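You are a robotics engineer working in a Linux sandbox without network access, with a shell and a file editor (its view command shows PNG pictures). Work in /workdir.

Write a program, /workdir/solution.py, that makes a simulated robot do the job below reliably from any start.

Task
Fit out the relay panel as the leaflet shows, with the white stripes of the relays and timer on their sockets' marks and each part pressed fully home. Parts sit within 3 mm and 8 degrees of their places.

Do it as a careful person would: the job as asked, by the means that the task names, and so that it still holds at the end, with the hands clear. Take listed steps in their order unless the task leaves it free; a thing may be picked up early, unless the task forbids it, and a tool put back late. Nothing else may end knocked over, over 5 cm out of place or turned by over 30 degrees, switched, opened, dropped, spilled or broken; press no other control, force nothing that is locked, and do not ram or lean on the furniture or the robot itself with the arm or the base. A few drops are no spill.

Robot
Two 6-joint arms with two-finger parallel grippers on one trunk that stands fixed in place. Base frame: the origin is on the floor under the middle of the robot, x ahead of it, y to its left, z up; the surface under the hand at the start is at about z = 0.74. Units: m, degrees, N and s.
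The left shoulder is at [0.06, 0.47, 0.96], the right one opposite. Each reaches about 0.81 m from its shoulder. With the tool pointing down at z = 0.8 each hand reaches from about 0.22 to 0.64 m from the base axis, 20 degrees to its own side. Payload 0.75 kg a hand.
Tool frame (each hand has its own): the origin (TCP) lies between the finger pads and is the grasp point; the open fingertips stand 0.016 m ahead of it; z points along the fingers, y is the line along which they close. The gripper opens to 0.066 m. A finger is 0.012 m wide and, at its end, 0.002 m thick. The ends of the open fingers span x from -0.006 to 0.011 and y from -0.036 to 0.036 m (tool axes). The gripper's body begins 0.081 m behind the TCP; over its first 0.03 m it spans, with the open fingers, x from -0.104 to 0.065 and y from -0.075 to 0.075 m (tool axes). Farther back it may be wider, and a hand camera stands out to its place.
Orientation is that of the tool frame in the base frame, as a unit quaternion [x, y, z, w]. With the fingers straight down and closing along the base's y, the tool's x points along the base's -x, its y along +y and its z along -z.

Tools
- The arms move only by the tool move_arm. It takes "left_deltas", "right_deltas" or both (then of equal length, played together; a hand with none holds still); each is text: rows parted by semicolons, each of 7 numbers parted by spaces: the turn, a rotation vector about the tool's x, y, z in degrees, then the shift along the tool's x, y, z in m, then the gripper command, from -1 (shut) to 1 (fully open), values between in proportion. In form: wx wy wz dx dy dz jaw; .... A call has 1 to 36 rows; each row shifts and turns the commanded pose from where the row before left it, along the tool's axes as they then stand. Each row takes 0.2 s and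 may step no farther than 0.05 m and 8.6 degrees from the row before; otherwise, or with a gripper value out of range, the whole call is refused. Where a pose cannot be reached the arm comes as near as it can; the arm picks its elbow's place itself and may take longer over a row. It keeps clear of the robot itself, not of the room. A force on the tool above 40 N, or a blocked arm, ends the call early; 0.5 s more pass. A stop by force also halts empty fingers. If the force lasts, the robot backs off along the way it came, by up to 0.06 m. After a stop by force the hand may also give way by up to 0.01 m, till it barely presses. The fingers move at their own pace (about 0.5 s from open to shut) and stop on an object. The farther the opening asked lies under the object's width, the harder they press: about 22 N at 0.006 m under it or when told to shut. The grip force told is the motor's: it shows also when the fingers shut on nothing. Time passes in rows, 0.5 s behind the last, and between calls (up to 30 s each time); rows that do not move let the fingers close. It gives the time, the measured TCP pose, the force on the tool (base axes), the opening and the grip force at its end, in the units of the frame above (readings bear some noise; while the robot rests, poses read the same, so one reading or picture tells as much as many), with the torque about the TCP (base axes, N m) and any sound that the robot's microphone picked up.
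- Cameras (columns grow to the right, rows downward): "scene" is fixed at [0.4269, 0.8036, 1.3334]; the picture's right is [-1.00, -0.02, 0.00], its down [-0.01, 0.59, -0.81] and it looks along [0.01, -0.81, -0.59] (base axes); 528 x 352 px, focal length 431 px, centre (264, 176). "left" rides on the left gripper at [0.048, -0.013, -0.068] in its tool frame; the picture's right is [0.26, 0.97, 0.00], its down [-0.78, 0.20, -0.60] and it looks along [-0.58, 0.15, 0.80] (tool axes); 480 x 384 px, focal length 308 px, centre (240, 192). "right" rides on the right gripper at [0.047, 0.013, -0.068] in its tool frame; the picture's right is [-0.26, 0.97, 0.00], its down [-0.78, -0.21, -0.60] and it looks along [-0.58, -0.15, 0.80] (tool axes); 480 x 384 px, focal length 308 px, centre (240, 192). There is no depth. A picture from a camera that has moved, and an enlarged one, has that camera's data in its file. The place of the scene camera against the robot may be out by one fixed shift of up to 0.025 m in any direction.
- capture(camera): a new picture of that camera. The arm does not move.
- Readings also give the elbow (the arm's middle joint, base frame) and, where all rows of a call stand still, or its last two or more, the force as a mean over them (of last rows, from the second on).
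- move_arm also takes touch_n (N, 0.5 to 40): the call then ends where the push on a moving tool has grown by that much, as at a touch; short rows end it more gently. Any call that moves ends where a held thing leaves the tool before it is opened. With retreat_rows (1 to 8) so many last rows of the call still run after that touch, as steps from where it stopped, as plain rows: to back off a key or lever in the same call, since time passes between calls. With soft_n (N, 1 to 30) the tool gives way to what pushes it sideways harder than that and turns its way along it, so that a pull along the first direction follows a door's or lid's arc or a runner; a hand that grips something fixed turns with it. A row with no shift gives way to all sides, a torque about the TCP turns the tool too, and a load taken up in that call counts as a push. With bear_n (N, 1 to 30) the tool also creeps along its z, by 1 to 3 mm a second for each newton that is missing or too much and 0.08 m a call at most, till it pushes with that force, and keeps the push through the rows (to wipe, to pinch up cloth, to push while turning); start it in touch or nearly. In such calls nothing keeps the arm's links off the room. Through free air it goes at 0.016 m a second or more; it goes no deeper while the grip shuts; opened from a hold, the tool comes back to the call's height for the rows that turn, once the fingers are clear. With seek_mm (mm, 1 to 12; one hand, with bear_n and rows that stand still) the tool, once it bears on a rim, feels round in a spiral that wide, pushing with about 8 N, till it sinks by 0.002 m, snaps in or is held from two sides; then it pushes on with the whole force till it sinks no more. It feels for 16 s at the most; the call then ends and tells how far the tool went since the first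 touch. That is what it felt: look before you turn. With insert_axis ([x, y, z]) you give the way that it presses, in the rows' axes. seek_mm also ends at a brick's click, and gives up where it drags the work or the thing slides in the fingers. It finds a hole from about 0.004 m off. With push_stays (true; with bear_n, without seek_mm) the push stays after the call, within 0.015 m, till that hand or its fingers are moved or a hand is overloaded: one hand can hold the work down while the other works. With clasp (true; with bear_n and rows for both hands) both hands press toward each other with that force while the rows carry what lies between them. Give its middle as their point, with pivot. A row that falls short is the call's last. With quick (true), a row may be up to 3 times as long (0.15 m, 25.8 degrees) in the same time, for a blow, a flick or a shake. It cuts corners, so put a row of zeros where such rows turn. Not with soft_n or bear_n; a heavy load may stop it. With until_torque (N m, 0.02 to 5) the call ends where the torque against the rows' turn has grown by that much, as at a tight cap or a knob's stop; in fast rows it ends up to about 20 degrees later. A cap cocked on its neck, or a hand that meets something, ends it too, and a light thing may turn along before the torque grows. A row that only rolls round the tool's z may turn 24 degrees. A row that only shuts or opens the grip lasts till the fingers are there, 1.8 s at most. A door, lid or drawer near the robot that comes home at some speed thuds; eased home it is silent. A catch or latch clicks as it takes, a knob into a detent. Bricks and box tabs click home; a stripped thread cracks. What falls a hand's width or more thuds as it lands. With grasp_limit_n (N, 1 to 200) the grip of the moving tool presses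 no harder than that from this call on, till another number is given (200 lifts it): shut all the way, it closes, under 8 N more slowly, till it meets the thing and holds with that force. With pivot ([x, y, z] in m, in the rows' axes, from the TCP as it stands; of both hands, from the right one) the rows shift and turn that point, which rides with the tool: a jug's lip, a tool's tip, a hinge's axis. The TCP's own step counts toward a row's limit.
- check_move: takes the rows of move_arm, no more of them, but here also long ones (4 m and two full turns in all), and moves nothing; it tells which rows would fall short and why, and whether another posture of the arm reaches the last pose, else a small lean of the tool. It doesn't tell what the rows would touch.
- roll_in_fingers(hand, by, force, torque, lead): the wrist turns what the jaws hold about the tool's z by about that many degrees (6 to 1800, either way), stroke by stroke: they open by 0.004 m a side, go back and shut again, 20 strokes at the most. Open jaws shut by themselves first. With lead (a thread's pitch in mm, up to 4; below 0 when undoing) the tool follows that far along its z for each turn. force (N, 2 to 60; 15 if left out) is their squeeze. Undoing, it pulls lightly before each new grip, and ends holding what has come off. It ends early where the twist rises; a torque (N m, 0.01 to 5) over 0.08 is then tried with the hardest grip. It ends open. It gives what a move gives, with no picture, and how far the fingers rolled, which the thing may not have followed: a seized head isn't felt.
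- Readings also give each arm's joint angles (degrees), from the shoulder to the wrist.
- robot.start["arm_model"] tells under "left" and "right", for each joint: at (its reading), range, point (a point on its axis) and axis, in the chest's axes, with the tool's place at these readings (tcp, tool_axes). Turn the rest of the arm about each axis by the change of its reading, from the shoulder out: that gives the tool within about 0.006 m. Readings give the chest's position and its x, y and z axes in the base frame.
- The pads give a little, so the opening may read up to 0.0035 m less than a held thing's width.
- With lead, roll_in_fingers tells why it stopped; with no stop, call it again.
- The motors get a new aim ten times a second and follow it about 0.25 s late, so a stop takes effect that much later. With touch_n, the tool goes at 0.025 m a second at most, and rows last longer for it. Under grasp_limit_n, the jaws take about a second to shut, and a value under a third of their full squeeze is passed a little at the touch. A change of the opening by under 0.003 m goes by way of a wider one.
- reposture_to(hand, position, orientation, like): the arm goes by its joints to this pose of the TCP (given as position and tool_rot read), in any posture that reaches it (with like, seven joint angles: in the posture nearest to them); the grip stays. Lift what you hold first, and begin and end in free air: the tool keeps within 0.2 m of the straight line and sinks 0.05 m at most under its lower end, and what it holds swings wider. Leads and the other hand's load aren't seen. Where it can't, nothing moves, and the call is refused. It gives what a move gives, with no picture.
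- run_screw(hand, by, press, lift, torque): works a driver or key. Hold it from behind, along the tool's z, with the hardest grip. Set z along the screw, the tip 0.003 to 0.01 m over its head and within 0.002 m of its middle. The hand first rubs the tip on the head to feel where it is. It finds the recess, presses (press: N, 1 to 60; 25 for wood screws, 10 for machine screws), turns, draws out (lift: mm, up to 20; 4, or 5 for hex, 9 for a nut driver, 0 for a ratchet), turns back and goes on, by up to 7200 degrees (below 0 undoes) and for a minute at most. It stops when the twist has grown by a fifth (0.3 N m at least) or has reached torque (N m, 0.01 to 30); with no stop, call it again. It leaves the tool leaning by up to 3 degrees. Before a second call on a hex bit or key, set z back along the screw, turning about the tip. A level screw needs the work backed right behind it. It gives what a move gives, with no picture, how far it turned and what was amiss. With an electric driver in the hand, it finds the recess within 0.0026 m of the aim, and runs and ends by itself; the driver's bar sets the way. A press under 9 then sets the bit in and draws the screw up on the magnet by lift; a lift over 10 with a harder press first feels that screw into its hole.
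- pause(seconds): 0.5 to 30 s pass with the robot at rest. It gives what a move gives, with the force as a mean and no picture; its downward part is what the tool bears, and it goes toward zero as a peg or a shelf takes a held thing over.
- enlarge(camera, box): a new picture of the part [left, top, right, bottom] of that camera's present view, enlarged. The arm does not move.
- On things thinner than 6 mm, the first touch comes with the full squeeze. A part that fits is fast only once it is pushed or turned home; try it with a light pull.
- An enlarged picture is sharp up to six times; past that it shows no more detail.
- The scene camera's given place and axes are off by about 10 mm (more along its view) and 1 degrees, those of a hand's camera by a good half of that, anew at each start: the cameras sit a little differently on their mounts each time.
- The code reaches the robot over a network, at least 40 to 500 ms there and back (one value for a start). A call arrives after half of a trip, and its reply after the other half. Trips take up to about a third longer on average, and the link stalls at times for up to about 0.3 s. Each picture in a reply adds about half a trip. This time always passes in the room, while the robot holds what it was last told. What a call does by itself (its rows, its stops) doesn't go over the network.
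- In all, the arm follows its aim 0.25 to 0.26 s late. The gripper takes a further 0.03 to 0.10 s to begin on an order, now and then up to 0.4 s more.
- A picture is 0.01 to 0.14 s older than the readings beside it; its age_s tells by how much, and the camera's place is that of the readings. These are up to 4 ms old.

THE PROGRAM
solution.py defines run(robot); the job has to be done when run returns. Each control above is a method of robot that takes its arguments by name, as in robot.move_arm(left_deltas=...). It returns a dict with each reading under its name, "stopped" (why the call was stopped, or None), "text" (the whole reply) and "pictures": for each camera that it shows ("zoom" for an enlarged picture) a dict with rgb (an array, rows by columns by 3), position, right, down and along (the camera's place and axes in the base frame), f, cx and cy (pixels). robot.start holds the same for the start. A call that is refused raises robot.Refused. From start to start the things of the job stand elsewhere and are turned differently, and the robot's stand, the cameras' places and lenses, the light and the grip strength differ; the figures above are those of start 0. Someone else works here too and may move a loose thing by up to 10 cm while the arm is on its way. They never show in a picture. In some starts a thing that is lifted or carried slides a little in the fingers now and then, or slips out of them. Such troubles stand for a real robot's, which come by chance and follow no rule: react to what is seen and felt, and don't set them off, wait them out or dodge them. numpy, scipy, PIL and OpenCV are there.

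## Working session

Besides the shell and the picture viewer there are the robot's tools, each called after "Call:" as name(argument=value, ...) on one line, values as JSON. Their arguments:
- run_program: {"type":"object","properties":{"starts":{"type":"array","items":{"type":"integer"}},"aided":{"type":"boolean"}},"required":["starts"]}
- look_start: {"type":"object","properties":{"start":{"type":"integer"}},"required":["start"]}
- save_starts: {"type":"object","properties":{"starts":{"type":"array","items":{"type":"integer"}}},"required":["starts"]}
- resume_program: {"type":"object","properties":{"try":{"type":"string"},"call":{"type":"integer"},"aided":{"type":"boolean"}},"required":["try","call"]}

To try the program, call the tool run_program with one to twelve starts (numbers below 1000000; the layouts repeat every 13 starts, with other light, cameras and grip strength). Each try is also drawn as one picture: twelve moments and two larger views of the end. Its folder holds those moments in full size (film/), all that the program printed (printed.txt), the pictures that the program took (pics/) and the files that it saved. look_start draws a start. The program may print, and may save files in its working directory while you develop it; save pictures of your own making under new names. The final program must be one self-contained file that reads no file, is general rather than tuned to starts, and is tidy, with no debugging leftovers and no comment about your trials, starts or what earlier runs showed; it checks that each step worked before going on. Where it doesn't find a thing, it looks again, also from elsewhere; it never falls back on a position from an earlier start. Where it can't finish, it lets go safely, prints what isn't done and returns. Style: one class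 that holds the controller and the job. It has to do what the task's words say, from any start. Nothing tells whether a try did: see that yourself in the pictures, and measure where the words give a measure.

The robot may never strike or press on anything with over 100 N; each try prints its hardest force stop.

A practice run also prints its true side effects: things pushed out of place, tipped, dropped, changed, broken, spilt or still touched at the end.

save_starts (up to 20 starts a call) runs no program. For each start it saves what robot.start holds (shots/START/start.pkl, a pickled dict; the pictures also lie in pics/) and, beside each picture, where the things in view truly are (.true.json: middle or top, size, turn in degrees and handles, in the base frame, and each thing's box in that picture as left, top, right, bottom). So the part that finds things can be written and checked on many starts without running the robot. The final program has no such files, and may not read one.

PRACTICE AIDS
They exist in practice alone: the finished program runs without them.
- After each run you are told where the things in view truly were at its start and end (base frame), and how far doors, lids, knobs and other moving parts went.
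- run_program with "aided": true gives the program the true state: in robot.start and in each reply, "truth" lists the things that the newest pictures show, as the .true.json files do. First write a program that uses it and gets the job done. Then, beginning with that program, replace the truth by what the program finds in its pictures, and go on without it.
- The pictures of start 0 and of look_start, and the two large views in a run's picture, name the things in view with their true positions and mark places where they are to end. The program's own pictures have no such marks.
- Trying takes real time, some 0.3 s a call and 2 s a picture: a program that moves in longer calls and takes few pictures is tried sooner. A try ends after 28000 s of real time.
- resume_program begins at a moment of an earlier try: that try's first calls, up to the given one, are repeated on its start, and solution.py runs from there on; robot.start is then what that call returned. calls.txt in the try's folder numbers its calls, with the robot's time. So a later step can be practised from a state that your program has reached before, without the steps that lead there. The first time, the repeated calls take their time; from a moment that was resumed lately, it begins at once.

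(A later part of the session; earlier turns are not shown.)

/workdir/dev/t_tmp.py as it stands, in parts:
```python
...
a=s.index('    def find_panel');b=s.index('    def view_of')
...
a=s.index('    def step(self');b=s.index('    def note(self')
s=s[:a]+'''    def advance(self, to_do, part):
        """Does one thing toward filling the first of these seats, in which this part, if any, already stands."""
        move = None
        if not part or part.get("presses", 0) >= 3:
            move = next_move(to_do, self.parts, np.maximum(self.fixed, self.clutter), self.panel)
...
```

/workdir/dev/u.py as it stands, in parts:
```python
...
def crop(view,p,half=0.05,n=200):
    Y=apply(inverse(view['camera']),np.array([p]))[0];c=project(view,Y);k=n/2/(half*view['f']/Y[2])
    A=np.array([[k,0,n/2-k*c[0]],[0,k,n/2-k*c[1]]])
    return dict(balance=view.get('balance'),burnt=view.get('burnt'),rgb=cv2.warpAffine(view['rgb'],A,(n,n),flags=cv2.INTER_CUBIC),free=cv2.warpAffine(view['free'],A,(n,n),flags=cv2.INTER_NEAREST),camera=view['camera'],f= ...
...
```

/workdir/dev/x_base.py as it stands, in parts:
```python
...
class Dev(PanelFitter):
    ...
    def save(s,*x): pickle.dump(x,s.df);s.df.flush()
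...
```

Call:
run_program(starts=[194,195,196,197,198,199,200,201,202,203,204,205])

```text
start 194: the program ran to its end; ended at 1947 s after 872 calls; force stops 1, the hardest at 41 N; side effects: none; picture: runs/048_start194/film.png
truly, at the start (base frame, m): blue topped relay middle [0.363, 0.265, 0.772], turned -129.0 degrees; orange relay middle [0.545, 0.375, 0.756], turned -116.0 degrees; blue topped relay middle [0.469, 0.212, 0.777], turned -90.0 degrees; grey timer middle [0.631, 0.119, 0.774], turned -74.0 degrees; green fuse middle [0.604, -0.156, 0.747], turned -13.0 degrees; green fuse middle [0.583, -0.335, 0.747], turned -177.0 degrees; red fuse middle [0.397, -0.136, 0.747], turned -13.0 degrees; clear fuse cover middle [0.407, 0.015, 0.758], turned -134.0 degrees; clear fuse cover middle [0.645, -0.261, 0.758], turned 4.0 degrees; clear fuse cover middle [0.331, -0.316, 0.758], turned -88.0 degrees; red link plug middle [0.671, 0.293, 0.759], turned -103.0 degrees; yellow link plug middle [0.652, -0.128, 0.759], turned 77.0 degrees; blue link plug middle [0.465, 0.15, 0.759], turned -25.0 degrees; black link plug middle [0.312, 0.066, 0.759], turned 125.0 degrees; new blue coil middle [0.485, -0.41, 0.753], turned -82.0 degrees
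truly, at the end (base frame, m): blue topped relay middle [0.58, -0.021, 0.784], turned -90.0 degrees; orange relay middle [0.58, 0.041, 0.785], turned -90.0 degrees; blue topped relay middle [0.58, 0.103, 0.785], turned -90.0 degrees; grey timer middle [0.581, -0.082, 0.787], turned -90.0 degrees; green fuse middle [0.489, 0.072, 0.77], turned -90.0 degrees; green fuse middle [0.489, 0.112, 0.77], turned -90.0 degrees; red fuse middle [0.489, 0.032, 0.77], turned 90.0 degrees; clear fuse cover middle [0.488, 0.112, 0.776], turned -90.0 degrees; clear fuse cover middle [0.488, 0.032, 0.776], turned 90.0 degrees; clear fuse cover middle [0.488, 0.072, 0.776], turned 90.0 degrees; red link plug middle [0.512, -0.026, 0.771], turned -90.0 degrees; yellow link plug middle [0.512, -0.086, 0.771], turned 90.0 degrees; blue link plug middle [0.468, -0.026, 0.771], turned -90.0 degrees; black link plug middle [0.468, -0.086, 0.771], turned 90.0 degrees
green fuse: the jaws didn't shut on the part as they should
All parts are fitted.

start 195: the program ran to its end; ended at 1926 s after 890 calls; force stops 0; side effects: none; picture: runs/048_start195/film.png
truly, at the start (base frame, m): blue topped relay middle [0.428, 0.023, 0.772], turned 10.0 degrees; orange relay middle [0.369, 0.105, 0.772], turned 87.0 degrees; blue topped relay middle [0.312, 0.234, 0.772], turned 125.0 degrees; grey timer middle [0.49, 0.203, 0.766], turned 158.0 degrees; green fuse middle [0.485, -0.093, 0.747], turned -71.0 degrees; green fuse middle [0.72, -0.18, 0.747], turned -171.0 degrees; red fuse middle [0.615, -0.135, 0.747], turned 81.0 degrees; clear fuse cover middle [0.542, -0.196, 0.758], turned 25.0 degrees; clear fuse cover middle [0.573, -0.296, 0.758], turned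 -160.0 degrees; clear fuse cover middle [0.278, -0.045, 0.758], turned -16.0 degrees; red link plug middle [0.292, 0.153, 0.759], turned 100.0 degrees; yellow link plug middle [0.412, -0.032, 0.759], turned 93.0 degrees; blue link plug middle [0.614, 0.399, 0.759], turned -160.0 degrees; black link plug middle [0.674, 0.131, 0.759], turned -94.0 degrees; new blue coil middle [0.485, -0.36, 0.753], turned -82.0 degrees
truly, at the end (base frame, m): blue topped relay middle [0.58, 0.03, 0.785], turned -90.0 degrees; orange relay middle [0.58, 0.091, 0.784], turned -90.0 degrees; blue topped relay middle [0.579, 0.154, 0.785], turned -90.0 degrees; grey timer middle [0.58, -0.033, 0.787], turned -90.0 degrees; green fuse middle [0.489, 0.162, 0.77], turned 90.0 degrees; green fuse middle [0.489, 0.122, 0.77], turned -90.0 degrees; red fuse middle [0.489, 0.082, 0.77], turned -90.0 degrees; clear fuse cover middle [0.488, 0.082, 0.776], turned -90.0 degrees; clear fuse cover middle [0.488, 0.122, 0.776], turned -90.0 degrees; clear fuse cover middle [0.488, 0.162, 0.776], turned 90.0 degrees; red link plug middle [0.512, 0.024, 0.771], turned -90.0 degrees; yellow link plug middle [0.512, -0.036, 0.771], turned 90.0 degrees; blue link plug middle [0.468, 0.024, 0.771], turned -90.0 degrees; black link plug middle [0.468, -0.036, 0.771], turned 90.0 degrees
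All parts are fitted.

start 196: the program ran to its end; ended at 1902 s after 865 calls; force stops 0; side effects: none; picture: runs/048_start196/film.png
truly, at the start (base frame, m): blue topped relay middle [0.389, -0.057, 0.756], turned -107.0 degrees; orange relay middle [0.371, 0.242, 0.756], turned 68.0 degrees; blue topped relay middle [0.421, -0.001, 0.772], turned -119.0 degrees; grey timer middle [0.529, 0.112, 0.774], turned 81.0 degrees; green fuse middle [0.448, -0.204, 0.747], turned 103.0 degrees; green fuse middle [0.375, -0.405, 0.747], turned -42.0 degrees; red fuse middle [0.568, -0.445, 0.747], turned 127.0 degrees; clear fuse cover middle [0.556, -0.215, 0.758], turned 99.0 degrees; clear fuse cover middle [0.616, -0.342, 0.758], turned -151.0 degrees; clear fuse cover middle [0.315, -0.221, 0.758], turned 65.0 degrees; red link plug middle [0.666, -0.128, 0.759], turned 76.0 degrees; yellow link plug middle [0.636, 0.098, 0.746], turned 119.0 degrees; blue link plug middle [0.682, 0.188, 0.759], turned 68.0 degrees; black link plug middle [0.429, 0.046, 0.751], turned 179.0 degrees; new blue coil middle [0.485, -0.46, 0.753], turned -82.0 degrees
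truly, at the end (base frame, m): blue topped relay middle [0.58, -0.072, 0.785], turned -90.0 degrees; orange relay middle [0.58, -0.009, 0.784], turned -90.0 degrees; blue topped relay middle [0.579, 0.054, 0.785], turned -90.0 degrees; grey timer middle [0.579, -0.133, 0.787], turned -90.0 degrees; green fuse middle [0.489, 0.022, 0.77], turned -90.0 degrees; green fuse middle [0.489, 0.062, 0.77], turned 90.0 degrees; red fuse middle [0.489, -0.018, 0.77], turned -90.0 degrees; clear fuse cover middle [0.488, 0.062, 0.776], turned 90.0 degrees; clear fuse cover middle [0.488, -0.018, 0.776], turned -90.0 degrees; clear fuse cover middle [0.488, 0.022, 0.776], turned -90.0 degrees; red link plug middle [0.512, -0.076, 0.771], turned 90.0 degrees; yellow link plug middle [0.512, -0.136, 0.77], turned -90.0 degrees; blue link plug middle [0.468, -0.076, 0.771], turned -90.0 degrees; black link plug middle [0.468, -0.136, 0.771], turned -90.0 degrees
timer: the part slipped out of the fingers
All parts are fitted.

start 197: the program ran to its end; ended at 1666 s after 825 calls; force stops 0; side effects: none; picture: runs/048_start197/film.png
truly, at the start (base frame, m): blue topped relay middle [0.698, 0.194, 0.772], turned -180.0 degrees; orange relay middle [0.637, 0.227, 0.772], turned 25.0 degrees; blue topped relay middle [0.717, 0.364, 0.772], turned 73.0 degrees; grey timer middle [0.351, 0.212, 0.774], turned 149.0 degrees; green fuse middle [0.491, -0.079, 0.755], turned 92.0 degrees; green fuse middle [0.658, -0.086, 0.747], turned 166.0 degrees; red fuse middle [0.604, -0.207, 0.747], turned 167.0 degrees; clear fuse cover middle [0.658, 0.066, 0.758], turned -11.0 degrees; clear fuse cover middle [0.377, -0.15, 0.758], turned 111.0 degrees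; clear fuse cover middle [0.328, 0.094, 0.758], turned 93.0 degrees; red link plug middle [0.359, 0.354, 0.759], turned 137.0 degrees; yellow link plug middle [0.412, 0.28, 0.759], turned -50.0 degrees; blue link plug middle [0.478, 0.316, 0.759], turned -114.0 degrees; black link plug middle [0.609, 0.295, 0.759], turned -1.0 degrees; new blue coil middle [0.485, -0.26, 0.753], turned -82.0 degrees
truly, at the end (base frame, m): blue topped relay middle [0.58, 0.129, 0.785], turned -90.0 degrees; orange relay middle [0.58, 0.191, 0.785], turned -90.0 degrees; blue topped relay middle [0.58, 0.253, 0.785], turned -90.0 degrees; grey timer middle [0.58, 0.067, 0.787], turned -90.0 degrees; green fuse middle [0.489, 0.262, 0.77], turned 90.0 degrees; green fuse middle [0.489, 0.222, 0.77], turned -90.0 degrees; red fuse middle [0.489, 0.182, 0.77], turned -90.0 degrees; clear fuse cover middle [0.488, 0.182, 0.776], turned -90.0 degrees; clear fuse cover middle [0.488, 0.222, 0.776], turned 90.0 degrees; clear fuse cover middle [0.488, 0.262, 0.776], turned 90.0 degrees; red link plug middle [0.512, 0.124, 0.771], turned -90.0 degrees; yellow link plug middle [0.512, 0.064, 0.771], turned 90.0 degrees; blue link plug middle [0.468, 0.124, 0.771], turned 90.0 degrees; black link plug middle [0.468, 0.064, 0.771], turned -90.0 degrees; grey arc cover middle [0.5, -0.42, 0.83], turned -90.0 degrees; red armature middle [0.5, -0.42, 0.812], turned -90.0 degrees
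blue relay: stopped in row 11 (left hand): the held thing left the tool; the commanded pose is now the measured one
All parts are fitted.

start 198: the program ran to its end; ended at 1831 s after 896 calls; force stops 0; side effects: none; picture: runs/048_start198/film.png
truly, at the start (base frame, m): orange relay middle [0.679, 0.34, 0.772], turned 41.0 degrees; blue topped relay middle [0.397, 0.281, 0.756], turned 57.0 degrees; grey timer middle [0.475, 0.213, 0.768], turned 90.0 degrees; green fuse middle [0.354, 0.038, 0.747], turned 82.0 degrees; green fuse middle [0.387, 0.117, 0.747], turned 51.0 degrees; red fuse middle [0.377, -0.042, 0.747], turned 172.0 degrees; clear fuse cover middle [0.543, -0.098, 0.758], turned -87.0 degrees; clear fuse cover middle [0.296, -0.13, 0.758], turned 164.0 degrees; clear fuse cover middle [0.407, -0.301, 0.758], turned 10.0 degrees; red link plug middle [0.541, 0.206, 0.759], turned 118.0 degrees; yellow link plug middle [0.66, 0.124, 0.759], turned -67.0 degrees; blue link plug middle [0.692, 0.397, 0.759], turned 175.0 degrees; black link plug middle [0.3, 0.162, 0.759], turned 163.0 degrees; blue work shirt middle [0.517, 0.623, 0.784], its own corners (two of the hem, then the upper outer ends) [[0.423, 0.615, 0.744], [0.527, 0.642, 0.742], [0.436, 0.494, 0.752], [0.448, 0.682, 0.741]], the middle of its top edge [0.627, 0.591, 0.744], 12% lying open; new blue coil middle [0.485, -0.36, 0.753], turned -82.0 degrees
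truly, at the end (base frame, m): blue topped relay middle [0.58, 0.029, 0.784], turned -90.0 degrees; orange relay middle [0.58, 0.091, 0.784], turned -90.0 degrees; blue topped relay middle [0.58, 0.153, 0.784], turned -90.0 degrees; grey timer middle [0.58, -0.033, 0.786], turned -90.0 degrees; green fuse middle [0.489, 0.162, 0.77], turned 90.0 degrees; green fuse middle [0.489, 0.122, 0.77], turned -90.0 degrees; red fuse middle [0.489, 0.082, 0.77], turned -90.0 degrees; clear fuse cover middle [0.488, 0.082, 0.776], turned -90.0 degrees; clear fuse cover middle [0.488, 0.162, 0.776], turned -90.0 degrees; clear fuse cover middle [0.488, 0.122, 0.776], turned -90.0 degrees; red link plug middle [0.512, 0.024, 0.771], turned 90.0 degrees; yellow link plug middle [0.512, -0.036, 0.771], turned -90.0 degrees; blue link plug middle [0.468, 0.024, 0.771], turned 90.0 degrees; black link plug middle [0.468, -0.036, 0.771], turned -90.0 degrees
All parts are fitted.

start 199: the program ran to its end; ended at 2248 s after 923 calls; force stops 0; side effects: none; picture: runs/048_start199/film.png
truly, at the start (base frame, m): blue topped relay middle [0.387, 0.117, 0.756], turned -85.0 degrees; orange relay middle [0.32, 0.307, 0.772], turned 23.0 degrees; blue topped relay middle [0.633, -0.003, 0.772], turned -141.0 degrees; grey timer middle [0.348, 0.241, 0.774], turned -122.0 degrees; green fuse middle [0.569, -0.213, 0.747], turned 149.0 degrees; green fuse middle [0.556, -0.106, 0.747], turned 62.0 degrees; red fuse middle [0.309, -0.12, 0.747], turned -169.0 degrees; clear fuse cover middle [0.307, -0.199, 0.758], turned -36.0 degrees; clear fuse cover middle [0.412, -0.296, 0.758], turned -145.0 degrees; clear fuse cover middle [0.338, 0.004, 0.758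], turned -18.0 degrees; red link plug middle [0.417, 0.376, 0.759], turned 128.0 degrees; yellow link plug middle [0.714, 0.347, 0.759], turned -159.0 degrees; blue link plug middle [0.659, 0.174, 0.759], turned -141.0 degrees; black link plug middle [0.66, 0.308, 0.746], turned -35.0 degrees; new blue coil middle [0.485, -0.36, 0.753], turned -82.0 degrees
truly, at the end (base frame, m): blue topped relay middle [0.58, 0.153, 0.785], turned -90.0 degrees; orange relay middle [0.579, 0.091, 0.785], turned -90.0 degrees; blue topped relay middle [0.58, 0.029, 0.784], turned -90.0 degrees; grey timer middle [0.58, -0.033, 0.786], turned -90.0 degrees; green fuse middle [0.489, 0.162, 0.77], turned -90.0 degrees; green fuse middle [0.489, 0.122, 0.77], turned 90.0 degrees; red fuse middle [0.489, 0.082, 0.77], turned -90.0 degrees; clear fuse cover middle [0.488, 0.122, 0.776], turned -90.0 degrees; clear fuse cover middle [0.488, 0.082, 0.776], turned 90.0 degrees; clear fuse cover middle [0.488, 0.162, 0.776], turned -90.0 degrees; red link plug middle [0.512, 0.024, 0.771], turned -90.0 degrees; yellow link plug middle [0.512, -0.036, 0.771], turned 90.0 degrees; blue link plug middle [0.468, 0.024, 0.771], turned -90.0 degrees; black link plug middle [0.468, -0.036, 0.77], turned -90.0 degrees
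blue plug: stopped in row 1 (left hand): the held thing left the tool; the commanded pose is now the measured one
blue relay: the part slipped out of the fingers
All parts are fitted.

start 200: the program ran to its end; ended at 1655 s after 800 calls; force stops 0; side effects: none; picture: runs/048_start200/film.png
truly, at the start (base frame, m): blue topped relay middle [0.322, 0.125, 0.772], turned 57.0 degrees; orange relay middle [0.354, 0.022, 0.772], turned 92.0 degrees; blue topped relay middle [0.397, 0.39, 0.772], turned 51.0 degrees; grey timer middle [0.688, 0.125, 0.756], turned 177.0 degrees; green fuse middle [0.648, -0.148, 0.747], turned -70.0 degrees; green fuse middle [0.564, -0.107, 0.747], turned 65.0 degrees; red fuse middle [0.428, -0.045, 0.752], turned 104.0 degrees; clear fuse cover middle [0.562, -0.179, 0.758], turned 102.0 degrees; clear fuse cover middle [0.641, -0.079, 0.758], turned 178.0 degrees; clear fuse cover middle [0.544, -0.256, 0.758], turned 167.0 degrees; red link plug middle [0.618, 0.214, 0.762], turned 0.0 degrees; yellow link plug middle [0.383, 0.144, 0.759], turned 27.0 degrees; blue link plug middle [0.446, 0.204, 0.759], turned 46.0 degrees; black link plug middle [0.353, 0.222, 0.759], turned 50.0 degrees; new blue coil middle [0.485, -0.36, 0.753], turned -82.0 degrees
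truly, at the end (base frame, m): blue topped relay middle [0.58, 0.029, 0.785], turned -90.0 degrees; orange relay middle [0.58, 0.091, 0.785], turned -90.0 degrees; blue topped relay middle [0.58, 0.153, 0.785], turned -90.0 degrees; grey timer middle [0.58, -0.033, 0.787], turned -90.0 degrees; green fuse middle [0.489, 0.162, 0.77], turned -90.0 degrees; green fuse middle [0.489, 0.122, 0.77], turned -90.0 degrees; red fuse middle [0.489, 0.082, 0.77], turned -90.0 degrees; clear fuse cover middle [0.488, 0.122, 0.776], turned -90.0 degrees; clear fuse cover middle [0.488, 0.082, 0.776], turned -90.0 degrees; clear fuse cover middle [0.488, 0.162, 0.776], turned 90.0 degrees; red link plug middle [0.512, 0.024, 0.771], turned -90.0 degrees; yellow link plug middle [0.512, -0.036, 0.771], turned 90.0 degrees; blue link plug middle [0.468, 0.024, 0.771], turned 90.0 degrees; black link plug middle [0.468, -0.036, 0.771], turned -90.0 degrees; new blue coil middle [0.485, -0.36, 0.753], turned -82.0 degrees; grey arc cover middle [0.5, -0.52, 0.83], turned -90.0 degrees
All parts are fitted.

start 201: the program ran to its end; ended at 2418 s after 974 calls; force stops 0; side effects: none; picture: runs/048_start201/film.png
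truly, at the start (base frame, m): blue topped relay middle [0.321, 0.126, 0.772], turned 102.0 degrees; orange relay middle [0.661, 0.422, 0.772], turned -33.0 degrees; blue topped relay middle [0.588, 0.105, 0.772], turned 58.0 degrees; grey timer middle [0.628, 0.178, 0.756], turned 75.0 degrees; green fuse middle [0.346, -0.219, 0.747], turned 62.0 degrees; green fuse middle [0.328, 0.019, 0.747], turned 2.0 degrees; red fuse middle [0.451, 0.102, 0.755], turned 87.0 degrees; clear fuse cover middle [0.288, -0.037, 0.758], turned 79.0 degrees; clear fuse cover middle [0.526, -0.167, 0.758], turned 23.0 degrees; clear fuse cover middle [0.61, -0.056, 0.758], turned -160.0 degrees; red link plug middle [0.757, 0.285, 0.759], turned -22.0 degrees; yellow link plug middle [0.38, 0.146, 0.759], turned 158.0 degrees; blue link plug middle [0.336, 0.242, 0.759], turned -22.0 degrees; black link plug middle [0.386, 0.246, 0.759], turned 60.0 degrees; blue work shirt middle [0.466, 0.673, 0.784], its own corners (two of the hem, then the upper outer ends) [[0.373, 0.665, 0.744], [0.477, 0.692, 0.742], [0.386, 0.544, 0.752], [0.398, 0.732, 0.741]], the middle of its top edge [0.577, 0.641, 0.744], 12% lying open; new blue coil middle [0.435, -0.31, 0.753], turned -82.0 degrees
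truly, at the end (base frame, m): blue topped relay middle [0.53, 0.079, 0.785], turned -90.0 degrees; orange relay middle [0.529, 0.141, 0.785], turned -90.0 degrees; blue topped relay middle [0.53, 0.203, 0.785], turned -90.0 degrees; grey timer middle [0.53, 0.017, 0.786], turned -90.0 degrees; green fuse middle [0.439, 0.172, 0.77], turned -90.0 degrees; green fuse middle [0.439, 0.212, 0.77], turned 90.0 degrees; red fuse middle [0.439, 0.132, 0.77], turned -90.0 degrees; clear fuse cover middle [0.438, 0.212, 0.776], turned -90.0 degrees; clear fuse cover middle [0.438, 0.172, 0.776], turned 91.0 degrees; clear fuse cover middle [0.438, 0.132, 0.776], turned -90.0 degrees; red link plug middle [0.462, 0.075, 0.771], turned -90.0 degrees; yellow link plug middle [0.462, 0.014, 0.771], turned 90.0 degrees; blue link plug middle [0.418, 0.075, 0.771], turned -90.0 degrees; black link plug middle [0.418, 0.014, 0.771], turned -90.0 degrees; grey arc cover middle [0.45, -0.47, 0.83], turned -90.0 degrees; red armature middle [0.45, -0.47, 0.812], turned -90.0 degrees
blue plug: the jaws didn't shut on the part as they should
blue relay: the part isn't where it was
All parts are fitted.

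start 202: the program ran to its end; ended at 2022 s after 850 calls; force stops 0; side effects: none; picture: runs/048_start202/film.png
truly, at the start (base frame, m): blue topped relay middle [0.63, 0.146, 0.772], turned 98.0 degrees; orange relay middle [0.619, -0.057, 0.772], turned 84.0 degrees; blue topped relay middle [0.632, 0.073, 0.772], turned 16.0 degrees; grey timer middle [0.547, -0.06, 0.77], turned -160.0 degrees; green fuse middle [0.353, -0.236, 0.747], turned -3.0 degrees; green fuse middle [0.459, -0.538, 0.747], turned 13.0 degrees; red fuse middle [0.624, -0.114, 0.747], turned 53.0 degrees; clear fuse cover middle [0.302, -0.468, 0.758], turned 80.0 degrees; clear fuse cover middle [0.53, -0.51, 0.758], turned 143.0 degrees; clear fuse cover middle [0.615, -0.354, 0.758], turned -166.0 degrees; red link plug middle [0.347, -0.069, 0.759], turned -86.0 degrees; yellow link plug middle [0.539, -0.372, 0.759], turned -26.0 degrees; blue link plug middle [0.309, 0.071, 0.759], turned -177.0 degrees; black link plug middle [0.492, 0.127, 0.759], turned 67.0 degrees; new blue coil middle [0.435, -0.61, 0.753], turned -82.0 degrees; leaflet middle [0.791, -0.212, 0.873], turned -98.0 degrees
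truly, at the end (base frame, m): blue topped relay middle [0.53, -0.097, 0.784], turned -90.0 degrees; orange relay middle [0.53, -0.159, 0.784], turned -90.0 degrees; blue topped relay middle [0.53, -0.221, 0.785], turned -90.0 degrees; grey timer middle [0.529, -0.284, 0.787], turned -90.0 degrees; green fuse middle [0.439, -0.128, 0.77], turned 90.0 degrees; green fuse middle [0.439, -0.088, 0.77], turned 90.0 degrees; red fuse middle [0.439, -0.168, 0.77], turned -90.0 degrees; clear fuse cover middle [0.438, -0.128, 0.776], turned -90.0 degrees; clear fuse cover middle [0.438, -0.088, 0.776], turned 90.0 degrees; clear fuse cover middle [0.438, -0.168, 0.776], turned -90.0 degrees; red link plug middle [0.462, -0.226, 0.771], turned -90.0 degrees; yellow link plug middle [0.462, -0.286, 0.771], turned -90.0 degrees; blue link plug middle [0.418, -0.226, 0.771], turned 90.0 degrees; black link plug middle [0.418, -0.286, 0.771], turned 90.0 degrees; blue work shirt middle [0.467, 0.373, 0.784], its own corners (two of the hem, then the upper outer ends) [[0.373, 0.365, 0.744], [0.477, 0.392, 0.742], [0.386, 0.244, 0.752], [0.398, 0.432, 0.741]], the middle of its top edge [0.577, 0.341, 0.744], 12% lying open
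red fuse: the part isn't where it was
All parts are fitted.

start 203: the program ran to its end; ended at 1447 s after 735 calls; force stops 0; side effects: none; picture: runs/048_start203/film.png
truly, at the start (base frame, m): blue topped relay middle [0.602, -0.068, 0.772], turned 153.0 degrees; orange relay middle [0.612, 0.234, 0.772], turned -34.0 degrees; blue topped relay middle [0.582, 0.069, 0.772], turned -20.0 degrees; grey timer middle [0.33, 0.059, 0.774], turned -161.0 degrees; green fuse middle [0.526, -0.25, 0.747], turned 65.0 degrees; green fuse middle [0.369, 0.211, 0.747], turned 108.0 degrees; red fuse middle [0.275, -0.17, 0.747], turned -17.0 degrees; clear fuse cover middle [0.341, -0.259, 0.758], turned 6.0 degrees; clear fuse cover middle [0.326, -0.047, 0.758], turned 14.0 degrees; clear fuse cover middle [0.637, -0.15, 0.758], turned 42.0 degrees; red link plug middle [0.621, 0.16, 0.759], turned -109.0 degrees; yellow link plug middle [0.396, 0.374, 0.759], turned 127.0 degrees; blue link plug middle [0.309, 0.333, 0.759], turned -75.0 degrees; black link plug middle [0.485, 0.215, 0.759], turned 33.0 degrees; new blue coil middle [0.435, -0.36, 0.753], turned -82.0 degrees; leaflet middle [0.777, 0.15, 0.873], turned -94.0 degrees
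truly, at the end (base frame, m): blue topped relay middle [0.529, 0.029, 0.785], turned -90.0 degrees; orange relay middle [0.53, 0.091, 0.784], turned -90.0 degrees; blue topped relay middle [0.53, 0.153, 0.784], turned -90.0 degrees; grey timer middle [0.529, -0.033, 0.787], turned -90.0 degrees; green fuse middle [0.439, 0.122, 0.77], turned 90.0 degrees; green fuse middle [0.439, 0.162, 0.77], turned -90.0 degrees; red fuse middle [0.439, 0.082, 0.77], turned 90.0 degrees; clear fuse cover middle [0.438, 0.122, 0.776], turned 90.0 degrees; clear fuse cover middle [0.438, 0.162, 0.776], turned 90.0 degrees; clear fuse cover middle [0.438, 0.082, 0.776], turned 91.0 degrees; red link plug middle [0.462, 0.024, 0.771], turned -90.0 degrees; yellow link plug middle [0.462, -0.036, 0.77], turned -90.0 degrees; blue link plug middle [0.418, 0.024, 0.771], turned 90.0 degrees; black link plug middle [0.418, -0.036, 0.771], turned -90.0 degrees; grey arc cover middle [0.45, -0.52, 0.83], turned -90.0 degrees; new blue coil middle [0.435, -0.36, 0.753], turned -82.0 degrees
green fuse: the jaws didn't shut on the part as they should
All parts are fitted.

start 204: the program ran to its end; ended at 1738 s after 761 calls; force stops 0; side effects: none; picture: runs/048_start204/film.png
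truly, at the start (base frame, m): blue topped relay middle [0.517, 0.228, 0.756], turned 22.0 degrees; orange relay middle [0.346, 0.077, 0.772], turned -147.0 degrees; blue topped relay middle [0.397, -0.061, 0.772], turned -126.0 degrees; grey timer middle [0.574, 0.023, 0.768], turned 0.0 degrees; green fuse middle [0.427, -0.147, 0.752], turned 125.0 degrees; green fuse middle [0.386, -0.424, 0.747], turned -137.0 degrees; red fuse middle [0.291, -0.246, 0.747], turned 97.0 degrees; clear fuse cover middle [0.546, -0.463, 0.758], turned 102.0 degrees; clear fuse cover middle [0.611, -0.329, 0.758], turned -117.0 degrees; yellow link plug middle [0.349, -0.082, 0.759], turned -101.0 degrees; blue link plug middle [0.514, 0.012, 0.749], turned -22.0 degrees; black link plug middle [0.665, -0.154, 0.759], turned -8.0 degrees; new blue coil middle [0.485, -0.56, 0.753], turned -82.0 degrees; blue work shirt middle [0.517, 0.423, 0.784], its own corners (two of the hem, then the upper outer ends) [[0.423, 0.415, 0.744], [0.527, 0.442, 0.742], [0.436, 0.294, 0.752], [0.448, 0.482, 0.741]], the middle of its top edge [0.627, 0.391, 0.744], 12% lying open; grey arc cover middle [0.5, -0.72, 0.83], turned -90.0 degrees
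truly, at the end (base frame, m): blue topped relay middle [0.581, -0.172, 0.785], turned -90.0 degrees; orange relay middle [0.58, -0.108, 0.785], turned -90.0 degrees; blue topped relay middle [0.581, -0.047, 0.785], turned -90.0 degrees; grey timer middle [0.58, -0.233, 0.787], turned -90.0 degrees; green fuse middle [0.489, -0.078, 0.771], turned -90.0 degrees; green fuse middle [0.489, -0.038, 0.77], turned 90.0 degrees; red fuse middle [0.489, -0.118, 0.77], turned -90.0 degrees; clear fuse cover middle [0.488, -0.078, 0.776], turned -90.0 degrees; clear fuse cover middle [0.488, -0.118, 0.776], turned 90.0 degrees; clear fuse cover middle [0.488, -0.038, 0.776], turned -90.0 degrees; red link plug middle [0.512, -0.176, 0.771], turned 90.0 degrees; yellow link plug middle [0.512, -0.236, 0.771], turned 90.0 degrees; blue link plug middle [0.468, -0.176, 0.771], turned -90.0 degrees; black link plug middle [0.468, -0.236, 0.771], turned 90.0 degrees
All parts are fitted.

start 205: the program ran to its end; ended at 1829 s after 749 calls; force stops 0; side effects: none; picture: runs/048_start205/film.png
truly, at the start (base frame, m): blue topped relay middle [0.705, 0.198, 0.772], turned 76.0 degrees; orange relay middle [0.637, 0.074, 0.772], turned -100.0 degrees; blue topped relay middle [0.411, 0.063, 0.772], turned -178.0 degrees; grey timer middle [0.316, 0.065, 0.774], turned 133.0 degrees; green fuse middle [0.609, -0.378, 0.747], turned -120.0 degrees; green fuse middle [0.311, -0.441, 0.747], turned 139.0 degrees; red fuse middle [0.359, -0.325, 0.747], turned -9.0 degrees; clear fuse cover middle [0.357, -0.078, 0.758], turned 89.0 degrees; clear fuse cover middle [0.506, -0.325, 0.758], turned -152.0 degrees; clear fuse cover middle [0.631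, -0.271, 0.758], turned 173.0 degrees; red link plug middle [0.617, 0.135, 0.759], turned -179.0 degrees; yellow link plug middle [0.587, -0.122, 0.759], turned 149.0 degrees; blue link plug middle [0.3, 0.169, 0.759], turned -135.0 degrees; black link plug middle [0.634, -0.039, 0.759], turned -71.0 degrees; blue work shirt middle [0.467, 0.473, 0.784], its own corners (two of the hem, then the upper outer ends) [[0.373, 0.465, 0.744], [0.477, 0.492, 0.742], [0.386, 0.344, 0.752], [0.398, 0.532, 0.741]], the middle of its top edge [0.577, 0.441, 0.744], 12% lying open; new blue coil middle [0.435, -0.51, 0.753], turned -82.0 degrees
truly, at the end (base frame, m): blue topped relay middle [0.53, -0.121, 0.785], turned -90.0 degrees; orange relay middle [0.53, -0.06, 0.785], turned -90.0 degrees; blue topped relay middle [0.53, 0.003, 0.785], turned -90.0 degrees; grey timer middle [0.53, -0.183, 0.787], turned -90.0 degrees; green fuse middle [0.439, 0.012, 0.77], turned -90.0 degrees; green fuse middle [0.439, -0.028, 0.77], turned -90.0 degrees; red fuse middle [0.439, -0.068, 0.77], turned 90.0 degrees; clear fuse cover middle [0.438, -0.028, 0.776], turned 90.0 degrees; clear fuse cover middle [0.438, 0.012, 0.776], turned 90.0 degrees; clear fuse cover middle [0.438, -0.068, 0.776], turned -90.0 degrees; red link plug middle [0.462, -0.126, 0.771], turned -90.0 degrees; yellow link plug middle [0.462, -0.186, 0.771], turned 90.0 degrees; blue link plug middle [0.418, -0.126, 0.771], turned -90.0 degrees; black link plug middle [0.418, -0.186, 0.771], turned -90.0 degrees; blue work shirt middle [0.467, 0.473, 0.784], its own corners (two of the hem, then the upper outer ends) [[0.373, 0.465, 0.744], [0.477, 0.492, 0.742], [0.386, 0.344, 0.752], [0.398, 0.532, 0.741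]], the middle of its top edge [0.577, 0.441, 0.744], 12% lying open
All parts are fitted.
```

```bash
cd /workdir; cmp solution.py runs/048_start205/solution.py && echo "same as run"; ls runs/048_start194/film | tail -4; python3 - <<'E'
import glob
from PIL import Image
ims=[]
for d in sorted(glob.glob('/workdir/runs/048_*')):
    f=sorted(x for x in glob.glob(d+'/film/*.png') if x.split('/')[-1][0].isdigit())[-1]
    im=Image.open(f).convert('RGB');ims.append(im)
print(f,im.size)
w,h=480,int(480*im.size[1]/im.size[0]);S=Image.new('RGB',(w*4,h*3))
for i,im in enumerate(ims):
    W,H=im.size;S.paste(im.crop((W*.2,H*.2,W*.8,H*.8)).resize((w,h),Image.LANCZOS),(i%4*w,i//4*h))
S.save('/workdir/view/a.png')
E
sed -n 1,18p solution.py; grep -n -i "start [0-9]\|trial\|debug\|earlier run\|todo" solution.py
```

```text
same as run
08_1114s.png
09_1378s.png
10_1615s.png
11_1947s.png
/workdir/runs/048_start205/film/11_1829s.png (640, 400)
"""Fits out the relay panel: fuses, fuse covers, link plugs, then relays and timer.

Things are found by fitting simple solid models to the hand cameras' pictures, and the panel itself serves as the
target on which the arms are calibrated. Each part is gripped, set down and gripped anew if need be, measured in the
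fingers, felt into its seat and pushed till it snaps. It counts as fitted once it is also seen to be home.

A kind is what is known of one sort of part. A part is a kind at a pose. A view is a picture with its camera's pose.
Lengths are in metres, but the models are written in millimetres.
"""
import contextlib
import functools

import cv2
import numpy as np
from scipy import ndimage
from scipy.spatial.transform import Rotation

MM = 0.001
```

View /workdir/view/a.png

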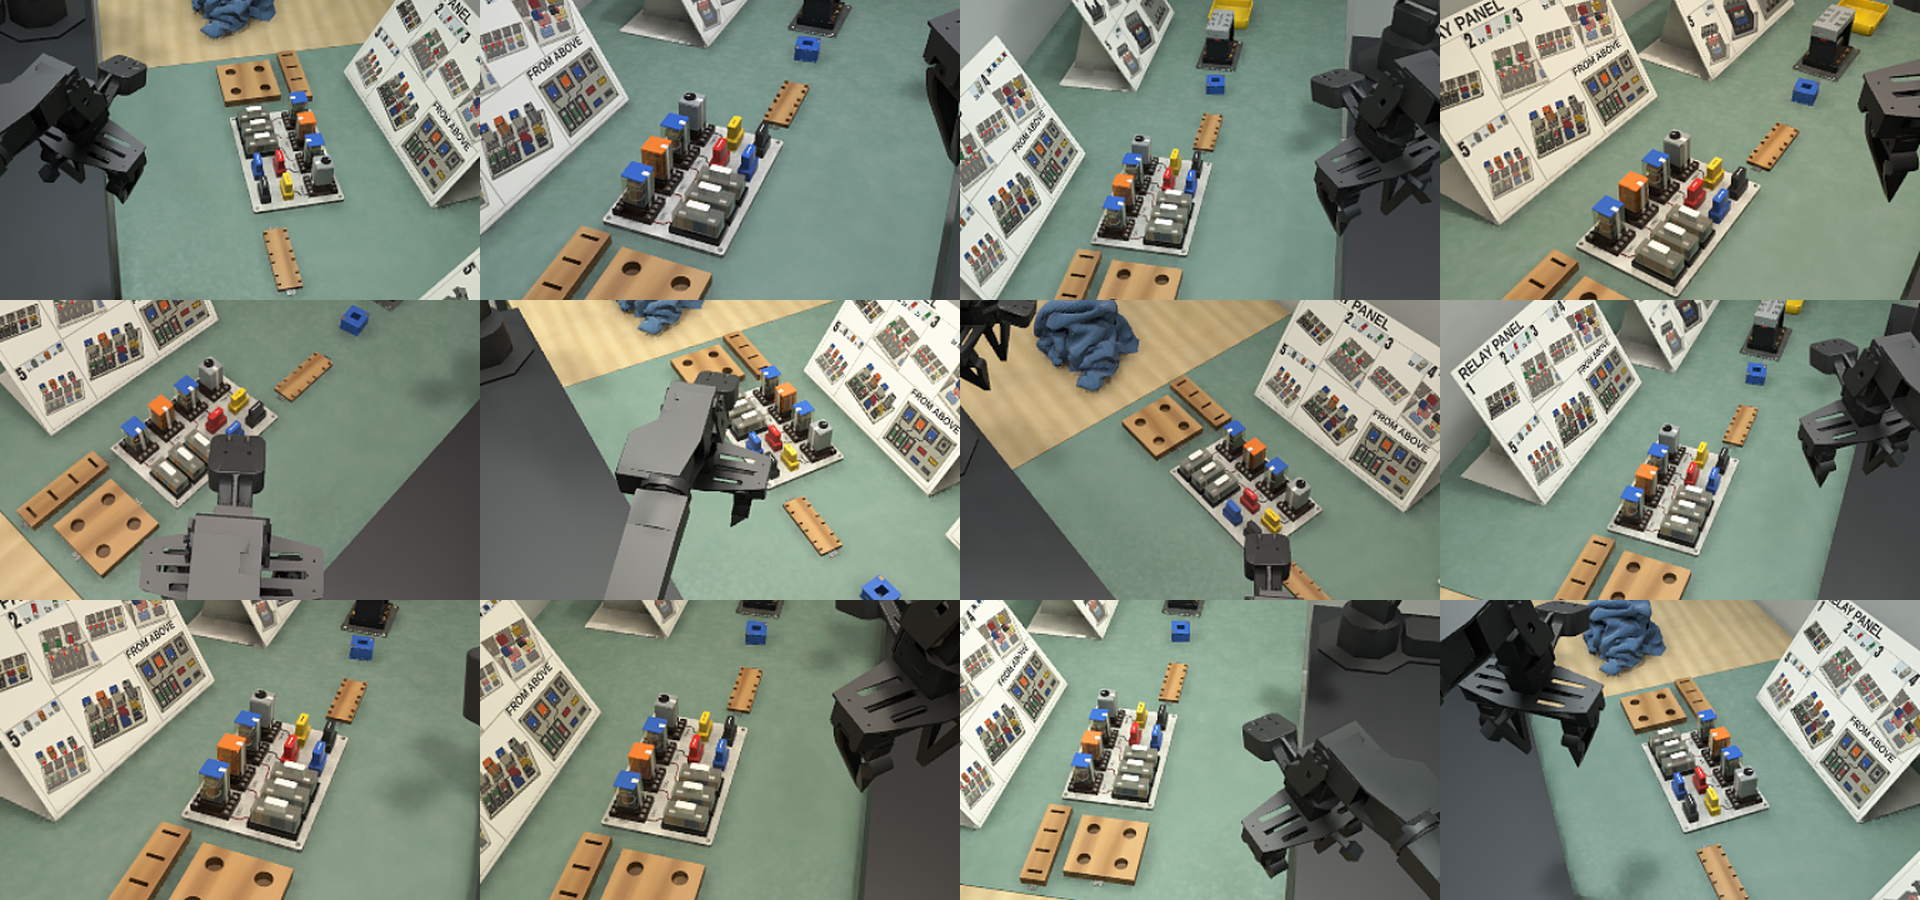

